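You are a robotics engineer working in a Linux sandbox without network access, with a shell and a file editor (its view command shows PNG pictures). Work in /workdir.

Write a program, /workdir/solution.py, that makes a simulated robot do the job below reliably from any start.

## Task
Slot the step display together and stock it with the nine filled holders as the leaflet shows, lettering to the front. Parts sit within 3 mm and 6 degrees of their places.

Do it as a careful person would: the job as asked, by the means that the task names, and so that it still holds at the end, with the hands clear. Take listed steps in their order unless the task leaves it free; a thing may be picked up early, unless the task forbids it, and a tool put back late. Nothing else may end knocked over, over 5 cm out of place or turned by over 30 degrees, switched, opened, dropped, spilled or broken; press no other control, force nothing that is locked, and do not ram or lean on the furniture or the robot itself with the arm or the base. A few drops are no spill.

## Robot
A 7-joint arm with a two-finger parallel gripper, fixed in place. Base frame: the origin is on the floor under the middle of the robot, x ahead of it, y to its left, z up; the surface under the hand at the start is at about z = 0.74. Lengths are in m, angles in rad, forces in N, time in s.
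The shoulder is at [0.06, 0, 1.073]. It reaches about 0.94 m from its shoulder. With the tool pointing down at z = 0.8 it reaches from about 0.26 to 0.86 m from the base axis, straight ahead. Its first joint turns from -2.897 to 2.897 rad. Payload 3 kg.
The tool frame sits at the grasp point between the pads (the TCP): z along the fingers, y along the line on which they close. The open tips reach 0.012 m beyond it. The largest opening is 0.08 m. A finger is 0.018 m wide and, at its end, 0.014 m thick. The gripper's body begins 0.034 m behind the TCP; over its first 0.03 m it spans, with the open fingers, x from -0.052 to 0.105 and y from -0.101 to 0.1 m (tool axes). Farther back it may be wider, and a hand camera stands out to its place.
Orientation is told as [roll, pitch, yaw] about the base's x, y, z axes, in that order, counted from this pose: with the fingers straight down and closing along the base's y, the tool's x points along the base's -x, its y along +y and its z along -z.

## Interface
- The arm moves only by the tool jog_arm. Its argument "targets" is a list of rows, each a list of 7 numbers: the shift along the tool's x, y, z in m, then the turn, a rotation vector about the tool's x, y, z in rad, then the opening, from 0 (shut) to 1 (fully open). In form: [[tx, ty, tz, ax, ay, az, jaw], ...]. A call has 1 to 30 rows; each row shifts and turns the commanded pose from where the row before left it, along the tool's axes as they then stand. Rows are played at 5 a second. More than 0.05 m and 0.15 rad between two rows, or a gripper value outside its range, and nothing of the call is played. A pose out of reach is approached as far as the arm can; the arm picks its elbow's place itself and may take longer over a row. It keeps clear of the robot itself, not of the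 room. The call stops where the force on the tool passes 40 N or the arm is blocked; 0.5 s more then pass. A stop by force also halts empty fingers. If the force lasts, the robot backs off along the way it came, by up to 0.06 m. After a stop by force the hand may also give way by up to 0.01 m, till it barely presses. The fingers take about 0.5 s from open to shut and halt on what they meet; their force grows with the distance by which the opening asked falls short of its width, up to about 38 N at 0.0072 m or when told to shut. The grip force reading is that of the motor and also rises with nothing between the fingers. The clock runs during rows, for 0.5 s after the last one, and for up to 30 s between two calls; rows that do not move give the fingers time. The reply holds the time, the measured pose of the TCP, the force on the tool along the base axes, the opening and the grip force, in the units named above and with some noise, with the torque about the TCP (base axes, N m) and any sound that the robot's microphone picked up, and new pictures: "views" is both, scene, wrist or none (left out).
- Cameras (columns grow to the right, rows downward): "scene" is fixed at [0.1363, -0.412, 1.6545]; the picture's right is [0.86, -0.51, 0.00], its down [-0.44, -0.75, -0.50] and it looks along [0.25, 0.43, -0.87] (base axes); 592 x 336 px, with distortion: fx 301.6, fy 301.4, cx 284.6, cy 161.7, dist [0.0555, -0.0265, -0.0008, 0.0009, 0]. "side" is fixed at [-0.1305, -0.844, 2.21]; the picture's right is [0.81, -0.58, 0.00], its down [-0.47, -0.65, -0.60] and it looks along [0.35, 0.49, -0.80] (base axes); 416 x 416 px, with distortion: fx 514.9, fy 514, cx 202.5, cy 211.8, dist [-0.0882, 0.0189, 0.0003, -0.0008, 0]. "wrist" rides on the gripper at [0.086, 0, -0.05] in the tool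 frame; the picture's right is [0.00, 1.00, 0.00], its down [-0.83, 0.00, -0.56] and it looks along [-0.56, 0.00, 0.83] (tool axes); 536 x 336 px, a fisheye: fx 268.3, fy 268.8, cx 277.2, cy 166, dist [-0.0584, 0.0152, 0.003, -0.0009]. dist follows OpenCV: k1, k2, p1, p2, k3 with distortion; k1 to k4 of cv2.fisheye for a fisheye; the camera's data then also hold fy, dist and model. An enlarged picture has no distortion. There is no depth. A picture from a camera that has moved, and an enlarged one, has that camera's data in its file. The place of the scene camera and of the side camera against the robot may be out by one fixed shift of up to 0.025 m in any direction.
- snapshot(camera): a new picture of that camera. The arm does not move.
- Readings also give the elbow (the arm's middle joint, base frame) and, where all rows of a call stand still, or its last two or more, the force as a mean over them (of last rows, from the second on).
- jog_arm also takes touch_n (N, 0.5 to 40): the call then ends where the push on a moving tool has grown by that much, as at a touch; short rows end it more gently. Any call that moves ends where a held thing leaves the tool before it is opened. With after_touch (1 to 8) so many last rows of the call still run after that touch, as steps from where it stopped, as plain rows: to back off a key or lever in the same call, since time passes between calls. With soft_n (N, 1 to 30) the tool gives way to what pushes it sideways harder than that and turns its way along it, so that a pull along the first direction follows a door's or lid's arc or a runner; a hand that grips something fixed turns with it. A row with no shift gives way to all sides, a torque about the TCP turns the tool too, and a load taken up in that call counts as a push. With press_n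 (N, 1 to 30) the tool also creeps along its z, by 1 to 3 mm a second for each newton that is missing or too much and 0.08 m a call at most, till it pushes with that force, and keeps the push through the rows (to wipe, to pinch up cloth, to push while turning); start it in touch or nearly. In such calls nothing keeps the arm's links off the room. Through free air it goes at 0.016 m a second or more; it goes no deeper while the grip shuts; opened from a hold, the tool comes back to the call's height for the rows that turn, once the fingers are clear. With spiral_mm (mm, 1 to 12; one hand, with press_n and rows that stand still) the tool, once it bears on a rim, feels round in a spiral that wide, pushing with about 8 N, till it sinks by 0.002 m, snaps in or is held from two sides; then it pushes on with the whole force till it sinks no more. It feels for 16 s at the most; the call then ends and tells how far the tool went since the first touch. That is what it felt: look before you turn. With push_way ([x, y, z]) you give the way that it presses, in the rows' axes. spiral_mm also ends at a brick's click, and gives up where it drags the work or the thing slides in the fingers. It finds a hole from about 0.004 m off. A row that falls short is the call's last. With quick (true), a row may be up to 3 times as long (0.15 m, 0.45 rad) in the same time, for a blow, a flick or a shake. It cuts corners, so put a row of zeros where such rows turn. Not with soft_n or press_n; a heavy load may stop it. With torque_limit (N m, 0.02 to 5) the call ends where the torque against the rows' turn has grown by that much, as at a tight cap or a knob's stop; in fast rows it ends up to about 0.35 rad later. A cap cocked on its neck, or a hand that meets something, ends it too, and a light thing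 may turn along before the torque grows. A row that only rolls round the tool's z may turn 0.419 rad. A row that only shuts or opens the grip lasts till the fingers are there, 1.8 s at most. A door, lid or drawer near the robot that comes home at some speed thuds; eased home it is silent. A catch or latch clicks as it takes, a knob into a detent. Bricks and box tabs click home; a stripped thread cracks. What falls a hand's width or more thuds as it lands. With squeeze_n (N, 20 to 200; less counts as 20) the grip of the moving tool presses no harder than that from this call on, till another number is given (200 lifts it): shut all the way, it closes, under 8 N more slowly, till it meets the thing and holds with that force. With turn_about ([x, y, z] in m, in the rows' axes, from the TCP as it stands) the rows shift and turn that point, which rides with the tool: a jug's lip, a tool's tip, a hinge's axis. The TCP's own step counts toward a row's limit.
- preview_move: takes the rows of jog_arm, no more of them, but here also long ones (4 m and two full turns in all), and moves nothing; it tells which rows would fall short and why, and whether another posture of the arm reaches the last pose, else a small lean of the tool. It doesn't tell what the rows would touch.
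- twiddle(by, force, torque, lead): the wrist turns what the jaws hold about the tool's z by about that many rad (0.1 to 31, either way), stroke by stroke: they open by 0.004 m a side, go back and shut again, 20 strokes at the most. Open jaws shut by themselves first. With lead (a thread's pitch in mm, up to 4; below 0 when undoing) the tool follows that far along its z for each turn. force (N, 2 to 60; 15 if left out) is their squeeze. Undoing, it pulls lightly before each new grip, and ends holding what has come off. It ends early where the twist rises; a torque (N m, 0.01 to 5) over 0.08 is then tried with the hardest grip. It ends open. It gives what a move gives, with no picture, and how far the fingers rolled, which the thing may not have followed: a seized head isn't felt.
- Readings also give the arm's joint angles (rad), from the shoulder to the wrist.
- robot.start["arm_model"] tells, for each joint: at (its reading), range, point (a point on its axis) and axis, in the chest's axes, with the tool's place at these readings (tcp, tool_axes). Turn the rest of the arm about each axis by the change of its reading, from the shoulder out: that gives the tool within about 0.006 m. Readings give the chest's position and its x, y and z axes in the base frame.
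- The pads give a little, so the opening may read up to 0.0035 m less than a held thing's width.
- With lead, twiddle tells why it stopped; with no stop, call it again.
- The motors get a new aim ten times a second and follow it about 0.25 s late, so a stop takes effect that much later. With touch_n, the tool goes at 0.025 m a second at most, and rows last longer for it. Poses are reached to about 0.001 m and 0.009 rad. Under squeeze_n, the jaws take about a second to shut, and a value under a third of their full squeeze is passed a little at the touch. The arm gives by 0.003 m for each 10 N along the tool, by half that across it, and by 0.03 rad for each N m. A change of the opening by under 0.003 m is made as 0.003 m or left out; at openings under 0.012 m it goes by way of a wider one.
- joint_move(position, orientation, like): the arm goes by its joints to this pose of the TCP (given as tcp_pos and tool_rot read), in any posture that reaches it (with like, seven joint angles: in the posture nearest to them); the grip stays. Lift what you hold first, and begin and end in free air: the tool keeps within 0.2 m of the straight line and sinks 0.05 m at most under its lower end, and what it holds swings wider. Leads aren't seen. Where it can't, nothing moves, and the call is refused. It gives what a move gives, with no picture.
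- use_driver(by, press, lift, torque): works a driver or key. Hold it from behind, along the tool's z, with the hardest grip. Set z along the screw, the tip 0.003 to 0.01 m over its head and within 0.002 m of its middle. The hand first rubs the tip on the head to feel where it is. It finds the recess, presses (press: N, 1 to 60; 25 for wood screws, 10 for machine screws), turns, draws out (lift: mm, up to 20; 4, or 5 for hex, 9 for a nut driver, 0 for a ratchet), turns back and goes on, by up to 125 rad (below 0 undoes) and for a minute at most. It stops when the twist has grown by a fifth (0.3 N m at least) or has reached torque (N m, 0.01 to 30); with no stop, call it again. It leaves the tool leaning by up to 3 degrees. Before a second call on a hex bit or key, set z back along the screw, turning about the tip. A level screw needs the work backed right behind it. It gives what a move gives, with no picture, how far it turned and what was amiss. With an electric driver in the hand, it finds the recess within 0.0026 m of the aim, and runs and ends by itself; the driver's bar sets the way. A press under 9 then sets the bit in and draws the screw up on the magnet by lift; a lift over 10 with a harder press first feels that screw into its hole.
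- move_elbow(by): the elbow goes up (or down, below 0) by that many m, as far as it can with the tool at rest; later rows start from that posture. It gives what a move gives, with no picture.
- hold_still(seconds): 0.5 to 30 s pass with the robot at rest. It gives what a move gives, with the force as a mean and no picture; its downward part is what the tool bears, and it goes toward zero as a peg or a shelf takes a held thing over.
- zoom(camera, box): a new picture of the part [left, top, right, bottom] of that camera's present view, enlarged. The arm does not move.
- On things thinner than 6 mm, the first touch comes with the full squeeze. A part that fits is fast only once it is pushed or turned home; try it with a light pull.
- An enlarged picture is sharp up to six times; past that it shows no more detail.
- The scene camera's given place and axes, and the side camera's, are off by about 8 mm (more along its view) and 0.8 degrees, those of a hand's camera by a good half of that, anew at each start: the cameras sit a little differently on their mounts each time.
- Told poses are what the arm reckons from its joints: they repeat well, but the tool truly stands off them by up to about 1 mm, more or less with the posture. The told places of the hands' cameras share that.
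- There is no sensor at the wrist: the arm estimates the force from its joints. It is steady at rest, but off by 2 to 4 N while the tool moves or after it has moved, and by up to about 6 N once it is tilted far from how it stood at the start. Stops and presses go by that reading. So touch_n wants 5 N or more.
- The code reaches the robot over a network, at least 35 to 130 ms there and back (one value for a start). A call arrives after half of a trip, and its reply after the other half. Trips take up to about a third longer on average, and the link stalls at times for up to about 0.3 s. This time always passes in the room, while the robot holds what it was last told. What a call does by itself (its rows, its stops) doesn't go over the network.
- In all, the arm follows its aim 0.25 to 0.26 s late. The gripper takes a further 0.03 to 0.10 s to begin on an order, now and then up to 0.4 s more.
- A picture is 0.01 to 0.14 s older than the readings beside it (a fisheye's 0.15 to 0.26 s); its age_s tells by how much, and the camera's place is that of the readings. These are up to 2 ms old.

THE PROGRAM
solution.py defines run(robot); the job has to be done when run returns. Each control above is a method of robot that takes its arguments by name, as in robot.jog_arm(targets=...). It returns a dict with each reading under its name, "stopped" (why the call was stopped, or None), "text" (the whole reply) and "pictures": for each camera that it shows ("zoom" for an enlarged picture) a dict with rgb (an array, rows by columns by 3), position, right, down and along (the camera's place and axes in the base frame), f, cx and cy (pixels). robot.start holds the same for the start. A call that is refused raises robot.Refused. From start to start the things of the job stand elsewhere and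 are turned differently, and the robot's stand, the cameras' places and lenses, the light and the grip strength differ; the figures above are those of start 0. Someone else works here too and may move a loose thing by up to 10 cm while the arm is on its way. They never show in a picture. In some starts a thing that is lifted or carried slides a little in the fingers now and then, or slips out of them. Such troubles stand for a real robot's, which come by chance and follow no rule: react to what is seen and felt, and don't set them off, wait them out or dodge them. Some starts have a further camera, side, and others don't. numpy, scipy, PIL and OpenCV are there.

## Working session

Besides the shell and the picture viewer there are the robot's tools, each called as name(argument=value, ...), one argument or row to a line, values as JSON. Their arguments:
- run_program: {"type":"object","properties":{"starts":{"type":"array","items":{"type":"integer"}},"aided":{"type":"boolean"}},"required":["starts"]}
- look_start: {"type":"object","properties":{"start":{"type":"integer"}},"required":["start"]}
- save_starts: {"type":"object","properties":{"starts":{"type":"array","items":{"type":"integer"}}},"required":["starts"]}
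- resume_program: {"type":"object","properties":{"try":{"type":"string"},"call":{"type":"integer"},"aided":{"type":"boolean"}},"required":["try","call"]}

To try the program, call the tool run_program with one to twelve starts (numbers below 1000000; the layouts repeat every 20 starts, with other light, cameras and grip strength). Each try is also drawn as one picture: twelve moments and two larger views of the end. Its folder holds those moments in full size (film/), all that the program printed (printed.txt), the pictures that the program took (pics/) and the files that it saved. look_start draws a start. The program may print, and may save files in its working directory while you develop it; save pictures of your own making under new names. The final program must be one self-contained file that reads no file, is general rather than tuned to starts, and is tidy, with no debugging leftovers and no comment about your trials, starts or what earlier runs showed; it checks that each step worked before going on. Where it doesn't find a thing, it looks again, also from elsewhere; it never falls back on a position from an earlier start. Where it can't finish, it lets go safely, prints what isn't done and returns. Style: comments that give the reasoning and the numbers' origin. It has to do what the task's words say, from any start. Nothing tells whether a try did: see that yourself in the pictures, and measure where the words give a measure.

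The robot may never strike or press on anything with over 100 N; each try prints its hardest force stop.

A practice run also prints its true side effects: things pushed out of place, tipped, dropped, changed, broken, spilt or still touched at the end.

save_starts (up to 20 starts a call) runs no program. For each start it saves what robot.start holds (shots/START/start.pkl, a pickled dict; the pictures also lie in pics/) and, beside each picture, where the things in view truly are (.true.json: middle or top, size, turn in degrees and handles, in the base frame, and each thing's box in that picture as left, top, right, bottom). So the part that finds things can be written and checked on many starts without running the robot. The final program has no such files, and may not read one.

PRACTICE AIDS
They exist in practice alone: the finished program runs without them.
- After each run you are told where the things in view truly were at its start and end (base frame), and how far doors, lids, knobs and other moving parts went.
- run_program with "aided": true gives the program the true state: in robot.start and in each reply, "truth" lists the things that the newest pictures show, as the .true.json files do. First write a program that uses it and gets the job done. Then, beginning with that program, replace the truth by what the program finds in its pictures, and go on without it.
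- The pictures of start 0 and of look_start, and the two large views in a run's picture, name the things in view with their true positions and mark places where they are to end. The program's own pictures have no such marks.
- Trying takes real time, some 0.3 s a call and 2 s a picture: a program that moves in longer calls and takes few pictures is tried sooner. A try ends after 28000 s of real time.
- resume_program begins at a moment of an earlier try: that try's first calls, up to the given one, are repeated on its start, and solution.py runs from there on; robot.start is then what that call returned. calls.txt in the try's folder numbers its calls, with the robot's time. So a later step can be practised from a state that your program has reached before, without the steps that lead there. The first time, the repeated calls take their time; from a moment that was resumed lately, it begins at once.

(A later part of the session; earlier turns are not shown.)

run_program(
  starts=[31213,31000,31112,31516,41001,41102,41204,41305,41406,41508,41610,41711],
)

```text
start 31213: the program ran to its end; ended at 1211 s after 619 calls; force stops 0; side effects: none; picture: runs/036_start31213/film.png
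truly, at the start (base frame, m): stepped side panel middle [0.163, 0.653, 0.797], turned -135.0 degrees; stepped side panel middle [0.195, 0.684, 0.797], turned -135.0 degrees; name board middle [0.182, 0.301, 0.759], turned -45.0 degrees; pocket shelf middle [-0.001, 0.496, 0.758], turned -45.0 degrees; filled gift holder middle [0.461, 0.19, 0.804], turned 66.0 degrees; filled gift holder middle [0.335, 0.199, 0.804], turned -40.0 degrees; filled gift holder middle [0.588, 0.208, 0.804], turned -163.0 degrees; notched rail middle [0.208, 0.327, 0.759], turned -45.0 degrees; pocket shelf middle [0.055, 0.553, 0.758], turned -45.0 degrees; filled gift holder middle [0.451, 0.083, 0.804], turned -51.0 degrees; filled gift holder middle [0.494, 0.337, 0.804], turned -137.0 degrees; filled gift holder middle [0.393, 0.141, 0.804], turned -37.0 degrees; notched rail middle [0.233, 0.352, 0.759], turned -45.0 degrees; pocket shelf middle [0.112, 0.61, 0.758], turned -45.0 degrees; filled gift holder middle [0.521, 0.154, 0.804], turned -55.0 degrees; filled gift holder middle [0.534, 0.282, 0.804], turned -48.0 degrees
truly, at the end (base frame, m): stepped side panel middle [0.259, 0.51, 0.801], turned -45.0 degrees; stepped side panel middle [0.391, 0.378, 0.801], turned -45.0 degrees; name board middle [0.272, 0.391, 0.775], turned -45.0 degrees; pocket shelf middle [0.365, 0.483, 0.848], turned -45.0 degrees; filled gift holder middle [0.326, 0.364, 0.85], turned -45.0 degrees; filled gift holder middle [0.244, 0.446, 0.85], turned -45.0 degrees; filled gift holder middle [0.284, 0.404, 0.85], turned -45.0 degrees; notched rail middle [0.351, 0.47, 0.831], turned -45.0 degrees; pocket shelf middle [0.325, 0.444, 0.82], turned -45.0 degrees; filled gift holder middle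 [0.366, 0.403, 0.878], turned -45.0 degrees; filled gift holder middle [0.284, 0.485, 0.878], turned -45.0 degrees; filled gift holder middle [0.325, 0.444, 0.878], turned -45.0 degrees; notched rail middle [0.311, 0.43, 0.803], turned -45.0 degrees; pocket shelf middle [0.285, 0.404, 0.792], turned -45.0 degrees; filled gift holder middle [0.406, 0.442, 0.906], turned -45.0 degrees; filled gift holder middle [0.364, 0.483, 0.906], turned -45.0 degrees
Setback: stopped in row 1: the held thing left the tool
Done.

start 31000: the program ran to its end; ended at 1463 s after 727 calls; force stops 0; side effects: none; picture: runs/036_start31000/film.png
truly, at the start (base frame, m): stepped side panel middle [0.577, 0.296, 0.797], turned -180.0 degrees; stepped side panel middle [0.622, 0.296, 0.797], turned -180.0 degrees; name board middle [0.342, 0.034, 0.759], turned -90.0 degrees; pocket shelf middle [0.35, 0.302, 0.758], turned -90.0 degrees; filled gift holder middle [0.477, -0.228, 0.804], turned -92.0 degrees; filled gift holder middle [0.377, -0.146, 0.804], turned -85.0 degrees; filled gift holder middle [0.577, -0.31, 0.804], turned -78.0 degrees; notched rail middle [0.378, 0.034, 0.759], turned -90.0 degrees; pocket shelf middle [0.43, 0.302, 0.758], turned -90.0 degrees; filled gift holder middle [0.377, -0.31, 0.804], turned -96.0 degrees; filled gift holder middle [0.574, -0.163, 0.804], turned 3.0 degrees; filled gift holder middle [0.37, -0.235, 0.804], turned 178.0 degrees; notched rail middle [0.414, 0.034, 0.759], turned -90.0 degrees; pocket shelf middle [0.51, 0.302, 0.758], turned -90.0 degrees; filled gift holder middle [0.477, -0.31, 0.804], turned -100.0 degrees; filled gift holder middle [0.577, -0.228, 0.804], turned -93.0 degrees
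truly, at the end (base frame, m): stepped side panel middle [0.544, 0.128, 0.801], turned -90.0 degrees; stepped side panel middle [0.544, -0.059, 0.801], turned -90.0 degrees; name board middle [0.469, 0.034, 0.775], turned -90.0 degrees; pocket shelf middle [0.6, 0.035, 0.848], turned -90.0 degrees; filled gift holder middle [0.488, 0.034, 0.85], turned -90.0 degrees; filled gift holder middle [0.488, 0.092, 0.85], turned -90.0 degrees; filled gift holder middle [0.488, -0.024, 0.85], turned -90.0 degrees; notched rail middle [0.581, 0.035, 0.831], turned -90.0 degrees; pocket shelf middle [0.544, 0.034, 0.82], turned -90.0 degrees; filled gift holder middle [0.544, -0.024, 0.878], turned -90.0 degrees; filled gift holder middle [0.543, 0.093, 0.878], turned -90.0 degrees; filled gift holder middle [0.544, 0.035, 0.878], turned -90.0 degrees; notched rail middle [0.525, 0.035, 0.803], turned -90.0 degrees; pocket shelf middle [0.488, 0.034, 0.792], turned -90.0 degrees; filled gift holder middle [0.6, -0.024, 0.906], turned -90.0 degrees; filled gift holder middle [0.6, 0.035, 0.906], turned -90.0 degrees
Setback: stopped in row 3: the held thing left the tool
Setback: stopped in row 5: the held thing left the tool
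Done.

start 31112: the program ran to its end; ended at 1009 s after 557 calls; force stops 0; side effects: none; picture: runs/036_start31112/film.png
truly, at the start (base frame, m): stepped side panel middle [0.305, 0.653, 0.797], turned -135.0 degrees; stepped side panel middle [0.337, 0.684, 0.797], turned -135.0 degrees; name board middle [0.324, 0.301, 0.759], turned -45.0 degrees; pocket shelf middle [0.14, 0.496, 0.758], turned -45.0 degrees; filled gift holder middle [0.605, 0.212, 0.804], turned -47.0 degrees; filled gift holder middle [0.468, 0.211, 0.804], turned 121.0 degrees; filled gift holder middle [0.733, 0.224, 0.804], turned -33.0 degrees; notched rail middle [0.349, 0.327, 0.759], turned -45.0 degrees; pocket shelf middle [0.197, 0.553, 0.758], turned -45.0 degrees; filled gift holder middle [0.592, 0.083, 0.804], turned -51.0 degrees; filled gift holder middle [0.617, 0.34, 0.804], turned -44.0 degrees; filled gift holder middle [0.534, 0.141, 0.804], turned -37.0 degrees; notched rail middle [0.375, 0.352, 0.759], turned -45.0 degrees; pocket shelf middle [0.253, 0.61, 0.758], turned -45.0 degrees; filled gift holder middle [0.663, 0.154, 0.804], turned -55.0 degrees; filled gift holder middle [0.675, 0.282, 0.804], turned -48.0 degrees
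truly, at the end (base frame, m): stepped side panel middle [0.4, 0.51, 0.801], turned -45.0 degrees; stepped side panel middle [0.532, 0.378, 0.801], turned -45.0 degrees; name board middle [0.413, 0.391, 0.775], turned -45.0 degrees; pocket shelf middle [0.506, 0.484, 0.848], turned -45.0 degrees; filled gift holder middle [0.426, 0.405, 0.85], turned -44.0 degrees; filled gift holder middle [0.385, 0.445, 0.85], turned -44.0 degrees; filled gift holder middle [0.467, 0.364, 0.85], turned -45.0 degrees; notched rail middle [0.492, 0.471, 0.831], turned -45.0 degrees; pocket shelf middle [0.466, 0.444, 0.82], turned -45.0 degrees; filled gift holder middle [0.507, 0.403, 0.878], turned -45.0 degrees; filled gift holder middle [0.425, 0.485, 0.878], turned -45.0 degrees; filled gift holder middle [0.466, 0.444, 0.878], turned -45.0 degrees; notched rail middle [0.453, 0.431, 0.803], turned -45.0 degrees; pocket shelf middle [0.426, 0.405, 0.792], turned -45.0 degrees; filled gift holder middle [0.547, 0.443, 0.906], turned -45.0 degrees; filled gift holder middle [0.506, 0.484, 0.906], turned -45.0 degrees
Done.

start 31516: the program ran to its end; ended at 4844 s after 2140 calls; force stops 0; side effects: none; picture: runs/036_start31516/film.png
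truly, at the start (base frame, m): stepped side panel middle [0.677, 0.396, 0.797], turned 180.0 degrees; stepped side panel middle [0.722, 0.396, 0.797], turned 180.0 degrees; name board middle [0.442, 0.134, 0.759], turned -90.0 degrees; pocket shelf middle [0.45, 0.402, 0.758], turned -90.0 degrees; filled gift holder middle [0.577, -0.128, 0.804], turned -92.0 degrees; filled gift holder middle [0.48, -0.028, 0.804], turned 38.0 degrees; filled gift holder middle [0.677, -0.21, 0.804], turned -78.0 degrees; notched rail middle [0.478, 0.134, 0.759], turned -90.0 degrees; pocket shelf middle [0.53, 0.402, 0.758], turned -90.0 degrees; filled gift holder middle [0.494, -0.201, 0.804], turned -176.0 degrees; filled gift holder middle [0.677, -0.046, 0.804], turned -89.0 degrees; filled gift holder middle [0.477, -0.128, 0.804], turned -82.0 degrees; notched rail middle [0.514, 0.134, 0.759], turned -90.0 degrees; pocket shelf middle [0.61, 0.402, 0.758], turned -90.0 degrees; filled gift holder middle [0.577, -0.21, 0.804], turned -100.0 degrees; filled gift holder middle [0.677, -0.128, 0.804], turned -93.0 degrees
truly, at the end (base frame, m): stepped side panel middle [0.644, 0.227, 0.801], turned -90.0 degrees; stepped side panel middle [0.644, 0.041, 0.801], turned -90.0 degrees; name board middle [0.57, 0.134, 0.775], turned -90.0 degrees; pocket shelf middle [0.7, 0.134, 0.848], turned -90.0 degrees; filled gift holder middle [0.589, 0.192, 0.85], turned -90.0 degrees; filled gift holder middle [0.588, 0.075, 0.85], turned -90.0 degrees; filled gift holder middle [0.588, 0.134, 0.85], turned -90.0 degrees; notched rail middle [0.682, 0.134, 0.831], turned -90.0 degrees; pocket shelf middle [0.644, 0.134, 0.82], turned -90.0 degrees; filled gift holder middle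 [0.644, 0.076, 0.878], turned -90.0 degrees; filled gift holder middle [0.644, 0.192, 0.878], turned -90.0 degrees; filled gift holder middle [0.645, 0.134, 0.878], turned -90.0 degrees; notched rail middle [0.626, 0.134, 0.803], turned -90.0 degrees; pocket shelf middle [0.588, 0.134, 0.792], turned -90.0 degrees; filled gift holder middle [0.7, 0.076, 0.906], turned -90.0 degrees; filled gift holder middle [0.701, 0.134, 0.906], turned -91.0 degrees
Setback: stopped in row 14: the held thing left the tool
Setback: the left side panel can't be brought upright
Setback: the left side panel can't be brought upright
Setback: stopped in row 20: the held thing left the tool
Done.

start 41001: the program ran to its end; ended at 1481 s after 755 calls; force stops 0; side effects: none; picture: runs/036_start41001/film.png
truly, at the start (base frame, m): stepped side panel middle [0.234, 0.794, 0.797], turned -135.0 degrees; stepped side panel middle [0.266, 0.826, 0.797], turned -135.0 degrees; name board middle [0.253, 0.443, 0.759], turned -45.0 degrees; pocket shelf middle [0.069, 0.638, 0.758], turned -45.0 degrees; filled gift holder middle [0.534, 0.353, 0.804], turned -47.0 degrees; filled gift holder middle [0.405, 0.354, 0.804], turned 123.0 degrees; filled gift holder middle [0.663, 0.366, 0.804], turned -33.0 degrees; notched rail middle [0.279, 0.468, 0.759], turned -45.0 degrees; pocket shelf middle [0.126, 0.694, 0.758], turned -45.0 degrees; filled gift holder middle [0.497, 0.235, 0.804], turned -108.0 degrees; filled gift holder middle [0.54, 0.476, 0.804], turned -165.0 degrees; filled gift holder middle [0.474, 0.297, 0.804], turned 35.0 degrees; notched rail middle [0.304, 0.494, 0.759], turned -45.0 degrees; pocket shelf middle [0.182, 0.751, 0.758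], turned -45.0 degrees; filled gift holder middle [0.592, 0.295, 0.804], turned -55.0 degrees; filled gift holder middle [0.605, 0.424, 0.804], turned -48.0 degrees
truly, at the end (base frame, m): stepped side panel middle [0.33, 0.652, 0.801], turned -45.0 degrees; stepped side panel middle [0.462, 0.52, 0.801], turned -45.0 degrees; name board middle [0.343, 0.533, 0.775], turned -45.0 degrees; pocket shelf middle [0.435, 0.625, 0.848], turned -45.0 degrees; filled gift holder middle [0.357, 0.546, 0.85], turned -45.0 degrees; filled gift holder middle [0.316, 0.587, 0.85], turned -45.0 degrees; filled gift holder middle [0.398, 0.506, 0.85], turned -45.0 degrees; notched rail middle [0.423, 0.612, 0.831], turned -45.0 degrees; pocket shelf middle [0.396, 0.586, 0.82], turned -45.0 degrees; filled gift holder middle [0.437, 0.546, 0.878], turned -45.0 degrees; filled gift holder middle [0.355, 0.626, 0.878], turned -45.0 degrees; filled gift holder middle [0.396, 0.586, 0.878], turned -45.0 degrees; notched rail middle [0.383, 0.573, 0.803], turned -45.0 degrees; pocket shelf middle [0.357, 0.546, 0.792], turned -45.0 degrees; filled gift holder middle [0.476, 0.585, 0.906], turned -45.0 degrees; filled gift holder middle [0.435, 0.626, 0.906], turned -45.0 degrees
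Setback: stopped in row 1: the held thing left the tool
Setback: stopped in row 30: the held thing left the tool
Done.

start 41102: the program ran to its end; ended at 1321 s after 699 calls; force stops 0; side effects: none; picture: runs/036_start41102/film.png
truly, at the start (base frame, m): stepped side panel middle [0.234, 0.653, 0.797], turned -135.0 degrees; stepped side panel middle [0.266, 0.684, 0.797], turned -135.0 degrees; name board middle [0.253, 0.301, 0.759], turned -45.0 degrees; pocket shelf middle [0.069, 0.496, 0.758], turned -45.0 degrees; filled gift holder middle [0.534, 0.212, 0.804], turned -47.0 degrees; filled gift holder middle [0.405, 0.199, 0.804], turned -40.0 degrees; filled gift holder middle [0.663, 0.224, 0.804], turned -33.0 degrees; notched rail middle [0.279, 0.327, 0.759], turned -45.0 degrees; pocket shelf middle [0.126, 0.553, 0.758], turned -45.0 degrees; filled gift holder middle [0.521, 0.083, 0.804], turned -51.0 degrees; filled gift holder middle [0.547, 0.34, 0.804], turned -44.0 degrees; filled gift holder middle [0.463, 0.141, 0.804], turned -37.0 degrees; notched rail middle [0.304, 0.352, 0.759], turned -45.0 degrees; pocket shelf middle [0.182, 0.61, 0.758], turned -45.0 degrees; filled gift holder middle [0.582, 0.156, 0.804], turned -112.0 degrees; filled gift holder middle [0.605, 0.307, 0.804], turned 135.0 degrees
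truly, at the end (base frame, m): stepped side panel middle [0.33, 0.511, 0.801], turned -45.0 degrees; stepped side panel middle [0.462, 0.379, 0.801], turned -45.0 degrees; name board middle [0.343, 0.392, 0.775], turned -45.0 degrees; pocket shelf middle [0.435, 0.484, 0.848], turned -45.0 degrees; filled gift holder middle [0.356, 0.405, 0.85], turned -45.0 degrees; filled gift holder middle [0.316, 0.446, 0.85], turned -45.0 degrees; filled gift holder middle [0.397, 0.364, 0.85], turned -45.0 degrees; notched rail middle [0.422, 0.471, 0.831], turned -45.0 degrees; pocket shelf middle [0.396, 0.445, 0.82], turned -45.0 degrees; filled gift holder middle [0.438, 0.404, 0.878], turned -45.0 degrees; filled gift holder middle [0.355, 0.486, 0.878], turned -45.0 degrees; filled gift holder middle [0.396, 0.445, 0.878], turned -45.0 degrees; notched rail middle [0.382, 0.432, 0.803], turned -45.0 degrees; pocket shelf middle [0.356, 0.405, 0.792], turned -45.0 degrees; filled gift holder middle [0.476, 0.444, 0.906], turned -45.0 degrees; filled gift holder middle [0.435, 0.485, 0.906], turned -45.0 degrees
Setback: stopped in row 8: the held thing left the tool
Setback: stopped in row 2: the held thing left the tool
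Done.

start 41204: the program ran to its end; ended at 944 s after 542 calls; force stops 0; side effects: none; picture: runs/036_start41204/film.png
truly, at the start (base frame, m): stepped side panel middle [0.269, 0.759, 0.797], turned -135.0 degrees; stepped side panel middle [0.301, 0.791, 0.797], turned -135.0 degrees; name board middle [0.289, 0.407, 0.759], turned -45.0 degrees; pocket shelf middle [0.105, 0.602, 0.758], turned -45.0 degrees; filled gift holder middle [0.569, 0.318, 0.804], turned -47.0 degrees; filled gift holder middle [0.441, 0.305, 0.804], turned -40.0 degrees; filled gift holder middle [0.698, 0.33, 0.804], turned -33.0 degrees; notched rail middle [0.314, 0.433, 0.759], turned -45.0 degrees; pocket shelf middle [0.161, 0.659, 0.758], turned -45.0 degrees; filled gift holder middle [0.561, 0.207, 0.804], turned 34.0 degrees; filled gift holder middle [0.582, 0.446, 0.804], turned -44.0 degrees; filled gift holder middle [0.499, 0.247, 0.804], turned -37.0 degrees; notched rail middle [0.339, 0.458, 0.759], turned -45.0 degrees; pocket shelf middle [0.218, 0.716, 0.758], turned -45.0 degrees; filled gift holder middle [0.627, 0.26, 0.804], turned -55.0 degrees; filled gift holder middle [0.64, 0.388, 0.804], turned -48.0 degrees
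truly, at the end (base frame, m): stepped side panel middle [0.365, 0.616, 0.801], turned -45.0 degrees; stepped side panel middle [0.497, 0.485, 0.801], turned -45.0 degrees; name board middle [0.378, 0.498, 0.775], turned -45.0 degrees; pocket shelf middle [0.471, 0.59, 0.848], turned -45.0 degrees; filled gift holder middle [0.391, 0.511, 0.85], turned -45.0 degrees; filled gift holder middle [0.35, 0.552, 0.85], turned -45.0 degrees; filled gift holder middle [0.432, 0.469, 0.85], turned -45.0 degrees; notched rail middle [0.457, 0.577, 0.831], turned -45.0 degrees; pocket shelf middle [0.431, 0.551, 0.82], turned -45.0 degrees; filled gift holder middle [0.472, 0.51, 0.878], turned -45.0 degrees; filled gift holder middle [0.39, 0.592, 0.878], turned -45.0 degrees; filled gift holder middle [0.431, 0.551, 0.878], turned -45.0 degrees; notched rail middle [0.418, 0.537, 0.803], turned -45.0 degrees; pocket shelf middle [0.391, 0.511, 0.792], turned -45.0 degrees; filled gift holder middle [0.512, 0.55, 0.906], turned -45.0 degrees; filled gift holder middle [0.471, 0.591, 0.906], turned -45.0 degrees
Done.

start 41305: the program ran to its end; ended at 977 s after 574 calls; force stops 0; side effects: none; picture: runs/036_start41305/film.png
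truly, at the start (base frame, m): stepped side panel middle [0.305, 0.723, 0.797], turned -135.0 degrees; stepped side panel middle [0.337, 0.755, 0.797], turned -135.0 degrees; name board middle [0.324, 0.372, 0.759], turned -45.0 degrees; pocket shelf middle [0.14, 0.567, 0.758], turned -45.0 degrees; filled gift holder middle [0.605, 0.282, 0.804], turned -47.0 degrees; filled gift holder middle [0.476, 0.27, 0.804], turned -40.0 degrees; filled gift holder middle [0.733, 0.295, 0.804], turned -33.0 degrees; notched rail middle [0.349, 0.397, 0.759], turned -45.0 degrees; pocket shelf middle [0.197, 0.624, 0.758], turned -45.0 degrees; filled gift holder middle [0.592, 0.154, 0.804], turned -51.0 degrees; filled gift holder middle [0.617, 0.411, 0.804], turned -44.0 degrees; filled gift holder middle [0.534, 0.212, 0.804], turned -37.0 degrees; notched rail middle [0.375, 0.423, 0.759], turned -45.0 degrees; pocket shelf middle [0.253, 0.68, 0.758], turned -45.0 degrees; filled gift holder middle [0.68, 0.216, 0.804], turned 66.0 degrees; filled gift holder middle [0.675, 0.353, 0.804], turned -48.0 degrees
truly, at the end (base frame, m): stepped side panel middle [0.401, 0.581, 0.801], turned -45.0 degrees; stepped side panel middle [0.533, 0.449, 0.801], turned -45.0 degrees; name board middle [0.413, 0.463, 0.775], turned -45.0 degrees; pocket shelf middle [0.506, 0.554, 0.848], turned -45.0 degrees; filled gift holder middle [0.427, 0.476, 0.85], turned -45.0 degrees; filled gift holder middle [0.386, 0.517, 0.85], turned -45.0 degrees; filled gift holder middle [0.468, 0.435, 0.85], turned -45.0 degrees; notched rail middle [0.493, 0.542, 0.831], turned -45.0 degrees; pocket shelf middle [0.467, 0.515, 0.82], turned -45.0 degrees; filled gift holder middle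 [0.508, 0.475, 0.878], turned -45.0 degrees; filled gift holder middle [0.426, 0.556, 0.878], turned -45.0 degrees; filled gift holder middle [0.467, 0.515, 0.878], turned -45.0 degrees; notched rail middle [0.453, 0.502, 0.803], turned -45.0 degrees; pocket shelf middle [0.427, 0.476, 0.792], turned -45.0 degrees; filled gift holder middle [0.547, 0.515, 0.906], turned -45.0 degrees; filled gift holder middle [0.506, 0.555, 0.906], turned -45.0 degrees
Done.

start 41406: the program ran to its end; ended at 1297 s after 698 calls; force stops 0; side effects: none; picture: runs/036_start41406/film.png
truly, at the start (base frame, m): stepped side panel middle [0.163, 0.653, 0.797], turned -135.0 degrees; stepped side panel middle [0.195, 0.684, 0.797], turned -135.0 degrees; name board middle [0.182, 0.301, 0.759], turned -45.0 degrees; pocket shelf middle [-0.001, 0.496, 0.758], turned -45.0 degrees; filled gift holder middle [0.463, 0.212, 0.804], turned -47.0 degrees; filled gift holder middle [0.315, 0.198, 0.804], turned 137.0 degrees; filled gift holder middle [0.592, 0.224, 0.804], turned -33.0 degrees; notched rail middle [0.208, 0.327, 0.759], turned -45.0 degrees; pocket shelf middle [0.055, 0.553, 0.758], turned -45.0 degrees; filled gift holder middle [0.433, 0.093, 0.804], turned -134.0 degrees; filled gift holder middle [0.476, 0.34, 0.804], turned -44.0 degrees; filled gift holder middle [0.378, 0.126, 0.804], turned -173.0 degrees; notched rail middle [0.233, 0.352, 0.759], turned -45.0 degrees; pocket shelf middle [0.112, 0.61, 0.758], turned -45.0 degrees; filled gift holder middle [0.521, 0.154, 0.804], turned -55.0 degrees; filled gift holder middle [0.534, 0.282, 0.804], turned -48.0 degrees
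truly, at the end (base frame, m): stepped side panel middle [0.26, 0.51, 0.801], turned -45.0 degrees; stepped side panel middle [0.391, 0.379, 0.801], turned -45.0 degrees; name board middle [0.272, 0.392, 0.775], turned -45.0 degrees; pocket shelf middle [0.365, 0.484, 0.848], turned -45.0 degrees; filled gift holder middle [0.286, 0.405, 0.85], turned -45.0 degrees; filled gift holder middle [0.245, 0.447, 0.85], turned -45.0 degrees; filled gift holder middle [0.327, 0.365, 0.85], turned -45.0 degrees; notched rail middle [0.351, 0.471, 0.831], turned -45.0 degrees; pocket shelf middle [0.325, 0.445, 0.82], turned -45.0 degrees; filled gift holder middle [0.366, 0.404, 0.878], turned -45.0 degrees; filled gift holder middle [0.284, 0.486, 0.878], turned -45.0 degrees; filled gift holder middle [0.325, 0.445, 0.878], turned -45.0 degrees; notched rail middle [0.312, 0.431, 0.803], turned -45.0 degrees; pocket shelf middle [0.286, 0.405, 0.792], turned -45.0 degrees; filled gift holder middle [0.406, 0.444, 0.906], turned -45.0 degrees; filled gift holder middle [0.365, 0.485, 0.906], turned -45.0 degrees
Setback: stopped in row 16: the held thing left the tool
Setback: stopped in row 9: the held thing left the tool
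Done.

start 41508: the program ran to its end; ended at 955 s after 564 calls; force stops 0; side effects: none; picture: runs/036_start41508/film.png
truly, at the start (base frame, m): stepped side panel middle [0.269, 0.688, 0.797], turned -135.0 degrees; stepped side panel middle [0.301, 0.72, 0.797], turned -135.0 degrees; name board middle [0.289, 0.337, 0.759], turned -45.0 degrees; pocket shelf middle [0.105, 0.532, 0.758], turned -45.0 degrees; filled gift holder middle [0.569, 0.247, 0.804], turned -47.0 degrees; filled gift holder middle [0.455, 0.245, 0.804], turned 24.0 degrees; filled gift holder middle [0.698, 0.26, 0.804], turned -33.0 degrees; notched rail middle [0.314, 0.362, 0.759], turned -45.0 degrees; pocket shelf middle [0.161, 0.588, 0.758], turned -45.0 degrees; filled gift holder middle [0.557, 0.118, 0.804], turned -51.0 degrees; filled gift holder middle [0.582, 0.376, 0.804], turned -44.0 degrees; filled gift holder middle [0.499, 0.176, 0.804], turned -37.0 degrees; notched rail middle [0.339, 0.387, 0.759], turned -45.0 degrees; pocket shelf middle [0.218, 0.645, 0.758], turned -45.0 degrees; filled gift holder middle [0.638, 0.205, 0.804], turned -140.0 degrees; filled gift holder middle [0.64, 0.318, 0.804], turned -48.0 degrees
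truly, at the end (base frame, m): stepped side panel middle [0.365, 0.545, 0.801], turned -45.0 degrees; stepped side panel middle [0.497, 0.414, 0.801], turned -45.0 degrees; name board middle [0.378, 0.427, 0.775], turned -45.0 degrees; pocket shelf middle [0.471, 0.519, 0.848], turned -45.0 degrees; filled gift holder middle [0.392, 0.44, 0.85], turned -45.0 degrees; filled gift holder middle [0.351, 0.481, 0.85], turned -45.0 degrees; filled gift holder middle [0.433, 0.399, 0.85], turned -45.0 degrees; notched rail middle [0.457, 0.506, 0.831], turned -45.0 degrees; pocket shelf middle [0.431, 0.479, 0.82], turned -45.0 degrees; filled gift holder middle [0.472, 0.438, 0.878], turned -45.0 degrees; filled gift holder middle [0.39, 0.52, 0.878], turned -45.0 degrees; filled gift holder middle [0.431, 0.479, 0.878], turned -45.0 degrees; notched rail middle [0.418, 0.466, 0.803], turned -45.0 degrees; pocket shelf middle [0.392, 0.44, 0.792], turned -45.0 degrees; filled gift holder middle [0.511, 0.478, 0.906], turned -45.0 degrees; filled gift holder middle [0.47, 0.519, 0.906], turned -45.0 degrees
Done.

start 41610: the program ran to its end; ended at 960 s after 554 calls; force stops 0; side effects: none; picture: runs/036_start41610/film.png
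truly, at the start (base frame, m): stepped side panel middle [0.234, 0.723, 0.797], turned -135.0 degrees; stepped side panel middle [0.266, 0.755, 0.797], turned -135.0 degrees; name board middle [0.253, 0.372, 0.759], turned -45.0 degrees; pocket shelf middle [0.069, 0.567, 0.758], turned -45.0 degrees; filled gift holder middle [0.539, 0.302, 0.804], turned 140.0 degrees; filled gift holder middle [0.413, 0.284, 0.804], turned -44.0 degrees; filled gift holder middle [0.663, 0.295, 0.804], turned -33.0 degrees; notched rail middle [0.279, 0.397, 0.759], turned -45.0 degrees; pocket shelf middle [0.126, 0.624, 0.758], turned -45.0 degrees; filled gift holder middle [0.515, 0.163, 0.804], turned 116.0 degrees; filled gift holder middle [0.547, 0.411, 0.804], turned -44.0 degrees; filled gift holder middle [0.463, 0.212, 0.804], turned -37.0 degrees; notched rail middle [0.304, 0.423, 0.759], turned -45.0 degrees; pocket shelf middle [0.182, 0.68, 0.758], turned -45.0 degrees; filled gift holder middle [0.592, 0.224, 0.804], turned -55.0 degrees; filled gift holder middle [0.605, 0.353, 0.804], turned -48.0 degrees
truly, at the end (base frame, m): stepped side panel middle [0.33, 0.581, 0.801], turned -45.0 degrees; stepped side panel middle [0.462, 0.449, 0.801], turned -45.0 degrees; name board middle [0.343, 0.462, 0.775], turned -45.0 degrees; pocket shelf middle [0.436, 0.555, 0.848], turned -45.0 degrees; filled gift holder middle [0.357, 0.476, 0.85], turned -45.0 degrees; filled gift holder middle [0.315, 0.516, 0.85], turned -45.0 degrees; filled gift holder middle [0.397, 0.435, 0.85], turned -45.0 degrees; notched rail middle [0.422, 0.541, 0.831], turned -45.0 degrees; pocket shelf middle [0.396, 0.516, 0.82], turned -45.0 degrees; filled gift holder middle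 [0.437, 0.475, 0.878], turned -45.0 degrees; filled gift holder middle [0.355, 0.557, 0.878], turned -45.0 degrees; filled gift holder middle [0.396, 0.516, 0.878], turned -45.0 degrees; notched rail middle [0.383, 0.501, 0.803], turned -45.0 degrees; pocket shelf middle [0.356, 0.476, 0.792], turned -45.0 degrees; filled gift holder middle [0.476, 0.515, 0.906], turned -45.0 degrees; filled gift holder middle [0.436, 0.555, 0.906], turned -45.0 degrees
Done.

start 41711: the program ran to its end; ended at 1305 s after 698 calls; force stops 0; side effects: none; picture: runs/036_start41711/film.png
truly, at the start (base frame, m): stepped side panel middle [0.34, 0.688, 0.797], turned -135.0 degrees; stepped side panel middle [0.372, 0.72, 0.797], turned -135.0 degrees; name board middle [0.359, 0.337, 0.759], turned -45.0 degrees; pocket shelf middle [0.175, 0.532, 0.758], turned -45.0 degrees; filled gift holder middle [0.64, 0.247, 0.804], turned -47.0 degrees; filled gift holder middle [0.511, 0.234, 0.804], turned -40.0 degrees; filled gift holder middle [0.769, 0.26, 0.804], turned -33.0 degrees; notched rail middle [0.385, 0.362, 0.759], turned -45.0 degrees; pocket shelf middle [0.232, 0.588, 0.758], turned -45.0 degrees; filled gift holder middle [0.627, 0.118, 0.804], turned -51.0 degrees; filled gift holder middle [0.653, 0.376, 0.804], turned -44.0 degrees; filled gift holder middle [0.576, 0.182, 0.804], turned 17.0 degrees; notched rail middle [0.41, 0.387, 0.759], turned -45.0 degrees; pocket shelf middle [0.289, 0.645, 0.758], turned -45.0 degrees; filled gift holder middle [0.698, 0.189, 0.804], turned -55.0 degrees; filled gift holder middle [0.718, 0.328, 0.804], turned -27.0 degrees
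truly, at the end (base frame, m): stepped side panel middle [0.436, 0.545, 0.801], turned -45.0 degrees; stepped side panel middle [0.567, 0.414, 0.801], turned -45.0 degrees; name board middle [0.449, 0.427, 0.775], turned -45.0 degrees; pocket shelf middle [0.541, 0.519, 0.848], turned -45.0 degrees; filled gift holder middle [0.462, 0.44, 0.85], turned -45.0 degrees; filled gift holder middle [0.421, 0.481, 0.85], turned -45.0 degrees; filled gift holder middle [0.503, 0.399, 0.85], turned -45.0 degrees; notched rail middle [0.528, 0.506, 0.831], turned -45.0 degrees; pocket shelf middle [0.501, 0.479, 0.82], turned -45.0 degrees; filled gift holder middle [0.542, 0.438, 0.878], turned -45.0 degrees; filled gift holder middle [0.46, 0.521, 0.878], turned -45.0 degrees; filled gift holder middle [0.501, 0.48, 0.878], turned -45.0 degrees; notched rail middle [0.488, 0.466, 0.803], turned -45.0 degrees; pocket shelf middle [0.462, 0.44, 0.792], turned -45.0 degrees; filled gift holder middle [0.541, 0.519, 0.906], turned -45.0 degrees; filled gift holder middle [0.5, 0.56, 0.906], turned -45.0 degrees
Setback: stopped in row 10: the held thing left the tool
Setback: stopped in row 1: the held thing left the tool
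Done.
```

```bash
cd /workdir; for d in runs/036_start*; do awk -v d=${d##*start} '/== /{l=$0} /!! jog_arm.*left the tool/{print d, l, "|", p} {p=substr($0,1,70)}' $d/log.txt; done; echo; grep -h "^c.* seat 0.[0-4]" -A1 runs/036_start*/log.txt; echo; grep -E "== |SEARCH|set down|SETBACK|no rescue" runs/036_start31516/log.txt | cut -c1-165 | head -48
```

```text
31000 c41 p13 f89 == right side panel 62.60 | c57 p16 f111   carry 2 132.42
31000 c287 p67 f307 == middle shelf 554.20 | c298 p69 f318   carry 33 123.69
31213 c319 p68 f286 == yellow holder (back centre) 561.10 | c330 p70 f289   carry 32 239.09
31516 c80 p19 f86 == left side panel 143.20 | c91 p21 f89   carry 20 121.29
31516 c1767 p400 f1817 == back shelf 4170.10 | c1778 p402 f1828   carry 47 133.84
41001 c190 p44 f178 == front shelf 330.80 | c202 p46 f181   carry 31 77.85
41001 c545 p117 f450 == pink holder (front left) 978.50 | c557 p119 f453   carry 34 183.02
41102 c254 p56 f221 == back shelf 439.90 | c265 p58 f232   carry 46 133.87
41102 c322 p74 f288 == back shelf 600.20 | c333 p76 f299   grip 0.77 [-0.19 -0.98 -0.11 -6.14 2.04 2.30] 62.10 
41406 c414 p86 f309 == blue holder (middle centre) 672.30 | c425 p88 f312   carry 33 211.01
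41406 c538 p116 f406 == pink holder (front left) 929.40 | c550 p118 f409   carry 32 183.01
41711 c168 p38 f136 == back rail 280.30 | c179 p40 f139   carry 21 138.54
41711 c325 p73 f264 == back shelf 579.40 | c338 p75 f275   carry 46 134.75

c415 p95 f352   seat 0.47 [-0.57 -0.08 0.03 -0.23 0.50 0.07]
c415 p95 f352    align [7.72 0.52 -7.21 -1.84 -1.72 1.83]

c41 p13 f65 == right side panel 58.60
c80 p19 f86 == left side panel 143.20
c92 p21 f89 !! SETBACK stopped in row 14: the held thing left the tool
c128 p31 f117  SEARCH side panel plain 0.77 [74.15 164.41 0.65] [0.03 -1.00 -0.03] [718.88 297.95 757.66]
c140 p35 f135  SEARCH side panel plain 0.83 [74.23 164.66 0.78] [0.03 -1.00 -0.04] [718.95 298.20 757.78]
c158 p37 f153 !! no rescue shelf 18
c170 p37 f153 !! no rescue shelf 36
c172 p37 f153 == RESCUE side panel 66 False 0.45 0.00 [20.46 -13.31 25.00]
c189 p40 f176  set down True [-0.53 1.10 0.26 4.90 -0.22 4.64] [1.70 -0.60 0.10]
c204 p44 f195  SEARCH side panel plain 0.75 [-19.60 173.59 5.97] [-0.04 -1.00 0.01] [625.13 307.18 762.98]
c216 p48 f213  SEARCH side panel plain 0.79 [-19.48 173.70 6.09] [-0.04 -1.00 0.00] [625.26 307.30 763.10]
c220 p48 f213 == RESCUE side panel 56 True 0.45 0.04 [56.00 -13.04 84.02]
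c237 p51 f228  set down True [-0.37 0.15 -0.17 3.03 -1.12 2.56] [-0.70 0.30 -0.10]
c252 p55 f246  SEARCH side panel plain 0.75 [-19.61 173.33 5.92] [-0.04 -1.00 0.01] [625.12 306.92 762.92]
c264 p59 f264  SEARCH side panel plain 0.75 [-19.46 173.40 5.74] [-0.04 -1.00 0.00] [625.27 307.00 762.75]
c268 p59 f264 == RESCUE side panel 56 True 0.45 0.04 [56.00 -13.28 84.01]
c285 p62 f279  set down True [-0.41 1.10 -0.62 5.85 -5.67 3.00] [-0.30 -1.10 0.90]
c300 p66 f298  SEARCH side panel plain 0.74 [-20.09 173.47 5.66] [-0.04 -1.00 0.01] [624.65 307.07 762.66]
c312 p70 f317  SEARCH side panel plain 0.79 [-20.27 173.60 6.01] [-0.04 -1.00 0.00] [624.46 307.20 763.01]
c316 p70 f317 == RESCUE side panel 56 True 0.45 0.04 [56.00 -13.14 84.01]
c333 p73 f340  set down True [-0.37 0.47 -0.23 4.72 -0.35 2.42] [0.40 -0.90 0.30]
c348 p77 f359  SEARCH side panel plain 0.74 [-19.59 173.23 5.61] [-0.04 -1.00 0.01] [625.14 306.83 762.62]
c360 p81 f377  SEARCH side panel plain 0.79 [-19.49 173.35 6.10] [-0.04 -1.00 0.00] [625.24 306.95 763.10]
c364 p81 f377 == RESCUE side panel 56 True 0.45 0.04 [56.00 -13.11 84.01]
c381 p84 f384  set down True [0.01 0.60 -0.22 -2.35 -4.47 2.64] [-0.60 0.00 1.00]
c396 p88 f404  SEARCH side panel plain 0.75 [-20.12 173.37 5.66] [-0.04 -1.00 0.01] [624.61 306.97 762.66]
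c408 p92 f423  SEARCH side panel plain 0.79 [-20.14 173.45 6.02] [-0.04 -1.00 0.00] [624.59 307.05 763.03]
c412 p92 f423 == RESCUE side panel 56 True 0.45 0.04 [56.00 -13.19 84.00]
c429 p95 f430  set down True [-0.33 0.73 0.12 -3.73 1.58 0.76] [0.90 -0.10 0.50]
c444 p99 f449  SEARCH side panel plain 0.76 [-19.71 173.38 5.92] [-0.04 -1.00 0.01] [625.02 306.98 762.93]
c456 p103 f468  SEARCH side panel plain 0.80 [-19.74 173.50 5.95] [-0.04 -1.00 0.00] [625.00 307.10 762.95]
c460 p103 f468 == RESCUE side panel 56 True 0.45 0.04 [56.00 -13.04 84.03]
c478 p106 f483  set down True [-0.56 0.21 0.07 -5.03 6.32 3.52] [-0.10 0.30 1.00]
c493 p110 f502  SEARCH side panel plain 0.75 [-19.27 173.50 5.82] [-0.04 -1.00 0.00] [625.46 307.10 762.83]
c505 p114 f521  SEARCH side panel plain 0.79 [-19.17 173.44 6.00] [-0.04 -1.00 0.00] [625.56 307.03 763.01]
c509 p114 f521 == RESCUE side panel 56 True 0.45 0.04 [56.00 -13.15 84.04]
c526 p117 f536  set down True [0.37 0.74 0.07 2.89 -1.47 0.44] [-0.60 0.40 1.80]
c541 p121 f554  SEARCH side panel plain 0.76 [-19.42 172.89 5.72] [-0.04 -1.00 0.01] [625.31 306.49 762.73]
c553 p125 f572  SEARCH side panel plain 0.79 [-19.31 173.05 5.85] [-0.04 -1.00 0.00] [625.42 306.64 762.85]
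c557 p125 f572 == RESCUE side panel 56 True 0.45 0.04 [56.00 -13.28 84.02]
c576 p128 f587  set down True [-0.12 0.43 -0.46 0.76 -4.75 0.68] [-0.70 0.20 1.00]
c591 p132 f606  SEARCH side panel plain 0.75 [-20.40 173.34 5.61] [-0.04 -1.00 0.01] [624.33 306.93 762.61]
c603 p136 f624  SEARCH side panel plain 0.79 [-20.21 173.45 6.15] [-0.04 -1.00 0.00] [624.53 307.04 763.16]
c607 p136 f624 == RESCUE side panel 56 True 0.45 0.04 [56.00 -12.98 84.01]
c624 p139 f647  set down True [-0.44 0.26 0.56 4.23 5.78 -0.10] [0.20 0.00 1.40]
c639 p143 f666  SEARCH side panel plain 0.74 [-19.36 173.28 5.54] [-0.04 -1.00 0.01] [625.37 306.88 762.55]
c651 p147 f684  SEARCH side panel plain 0.77 [-19.35 173.37 5.88] [-0.04 -1.00 0.00] [625.39 306.97 762.89]
c655 p147 f684 == RESCUE side panel 56 True 0.45 0.04 [56.00 -13.32 84.01]
```

```bash
cd /workdir && awk '$1>="c322" && $1<="c336" && length($1)==4' runs/036_start41102/log.txt | cut -c1-140; echo; grep -E "== |SETBACK|no rescue" runs/036_start31516/log.txt | cut -c1-110 | sed -n '18,42p'; echo; awk '$1>="c216" && $1<="c237" && length($1)==4' runs/036_start31516/log.txt | cut -c1-260
```

```text
c322 p74 f288    preview every row is in reach
c322 p74 f288 == back shelf 600.20
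c327 p75 f289  pick 0.80 [-0.22 -0.05 0.29 0.07 1.60 0.50]
c327 p75 f289    align [0.30 -0.87 9.80 3.63 1.09 0.48]
c328 p75 f289    align [0.21 0.53 -1.10 3.63 1.09 0.48]
c329 p75 f289    align [0.35 0.53 -0.10 3.63 1.09 0.48]
c330 p75 f289  down [0.28 0.47 0.20 3.63 1.09 0.48] [1.00 1.10 1.10]
c331 p75 f289  shut 62.10 32.30 [0.60 1.70 1.60]
c333 p76 f299   grip 0.77 [-0.19 -0.98 -0.11 -6.14 2.04 2.30] 62.10 
c334 p76 f299 !! jog_arm stopped in row 2: the held thing left the tool; the commanded pose is now the measured one
c334 p76 f299 !! SETBACK stopped in row 2: the held thing left the tool

c754 p169 f789 == RESCUE side panel 56 True 0.45 0.04 [56.00 -13.09 84.07]
c802 p180 f833 == RESCUE side panel 56 True 0.45 0.04 [56.00 -13.31 83.99]
c847 p191 f893 !! SETBACK the left side panel can't be brought upright
c880 p199 f913 == RESCUE side panel 56 True 0.45 0.00 [56.00 -11.31 84.07]
c923 p209 f962 == RESCUE side panel 56 True 0.45 0.00 [56.00 -11.50 84.06]
c966 p219 f1011 == RESCUE side panel 56 True 0.45 0.00 [56.00 -11.60 84.01]
c1009 p229 f1060 == RESCUE side panel 56 True 0.45 0.00 [56.00 -11.28 84.04]
c1052 p239 f1108 == RESCUE side panel 56 True 0.45 0.03 [56.00 -12.59 84.06]
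c1100 p250 f1160 == RESCUE side panel 56 True 0.30 -0.04 [56.00 -12.59 74.03]
c1149 p261 f1212 == RESCUE side panel 56 True 0.45 0.00 [56.00 -11.24 84.03]
c1192 p271 f1260 == RESCUE side panel 56 True 0.45 0.03 [56.00 -12.62 84.05]
c1240 p282 f1312 == RESCUE side panel 56 True 0.45 0.00 [56.00 -11.60 84.05]
c1283 p292 f1361 == RESCUE side panel 56 True 0.45 0.00 [56.00 -11.45 84.06]
c1326 p302 f1410 == RESCUE side panel 56 True 0.45 0.00 [56.00 -11.39 84.05]
c1369 p312 f1458 == RESCUE side panel 56 True 0.45 0.00 [56.00 -11.35 84.01]
c1412 p322 f1507 == RESCUE side panel 56 True 0.45 0.00 [56.00 -11.36 84.02]
c1456 p332 f1555 == RESCUE side panel 56 True 0.45 0.00 [56.00 -11.29 84.04]
c1502 p342 f1605 !! SETBACK the left side panel can't be brought upright
c1541 p352 f1625 == RESCUE side panel 56 True 0.30 -0.03 [56.00 -12.16 84.04]
c1588 p363 f1679 == RESCUE to left side panel 56 0.75 0.82
c1619 p369 f1709 == front rail 3940.80
c1646 p375 f1722 == middle rail 3980.20
c1675 p381 f1743 == back rail 4021.20
c1710 p388 f1767 == front shelf 4073.30
c1738 p394 f1796 == middle shelf 4122.40

c216 p48 f198   fallen [0.62] [0.78 0.08 0.78]
c216 p48 f213  SEARCH side panel plain 0.79 [-19.48 173.70 6.09] [-0.04 -1.00 0.00] [625.26 307.30 763.10]
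c217 p48 f213    preview every row is in reach
c218 p48 f213    preview every row is in reach
c219 p48 f213    preview every row is in reach
c220 p48 f213    preview every row is in reach
c220 p48 f213 == RESCUE side panel 56 True 0.45 0.04 [56.00 -13.04 84.02]
c225 p49 f214  pick 0.90 [0.02 -0.12 0.02 0.45 0.45 0.34]
c225 p49 f214    align [-4.07 -0.26 9.06 4.72 0.77 -5.39]
c226 p49 f214    align [0.26 0.22 0.06 4.72 0.77 -5.39]
c227 p49 f214  down [0.55 -0.12 0.16 5.58 1.85 -7.15] [0.10 -0.10 1.20]
c228 p49 f214  shut 55.00 24.00 [-0.30 -0.20 0.40]
c231 p50 f225   grip 0.90 [-0.04 -0.23 0.46 -3.73 -0.13 1.26] 55.00 
c232 p50 f225    preview every row is in reach
c232 p50 f225   carry 2 45.03
c235 p51 f228   grip 0.91 [0.02 0.00 0.02 0.53 -1.31 0.52] 55.00 
c236 p51 f228    align [0.41 -0.03 -0.51 2.27 3.02 1.23]
c237 p51 f228  set down True [-0.37 0.15 -0.17 3.03 -1.12 2.56] [-0.70 0.30 -0.10]
```

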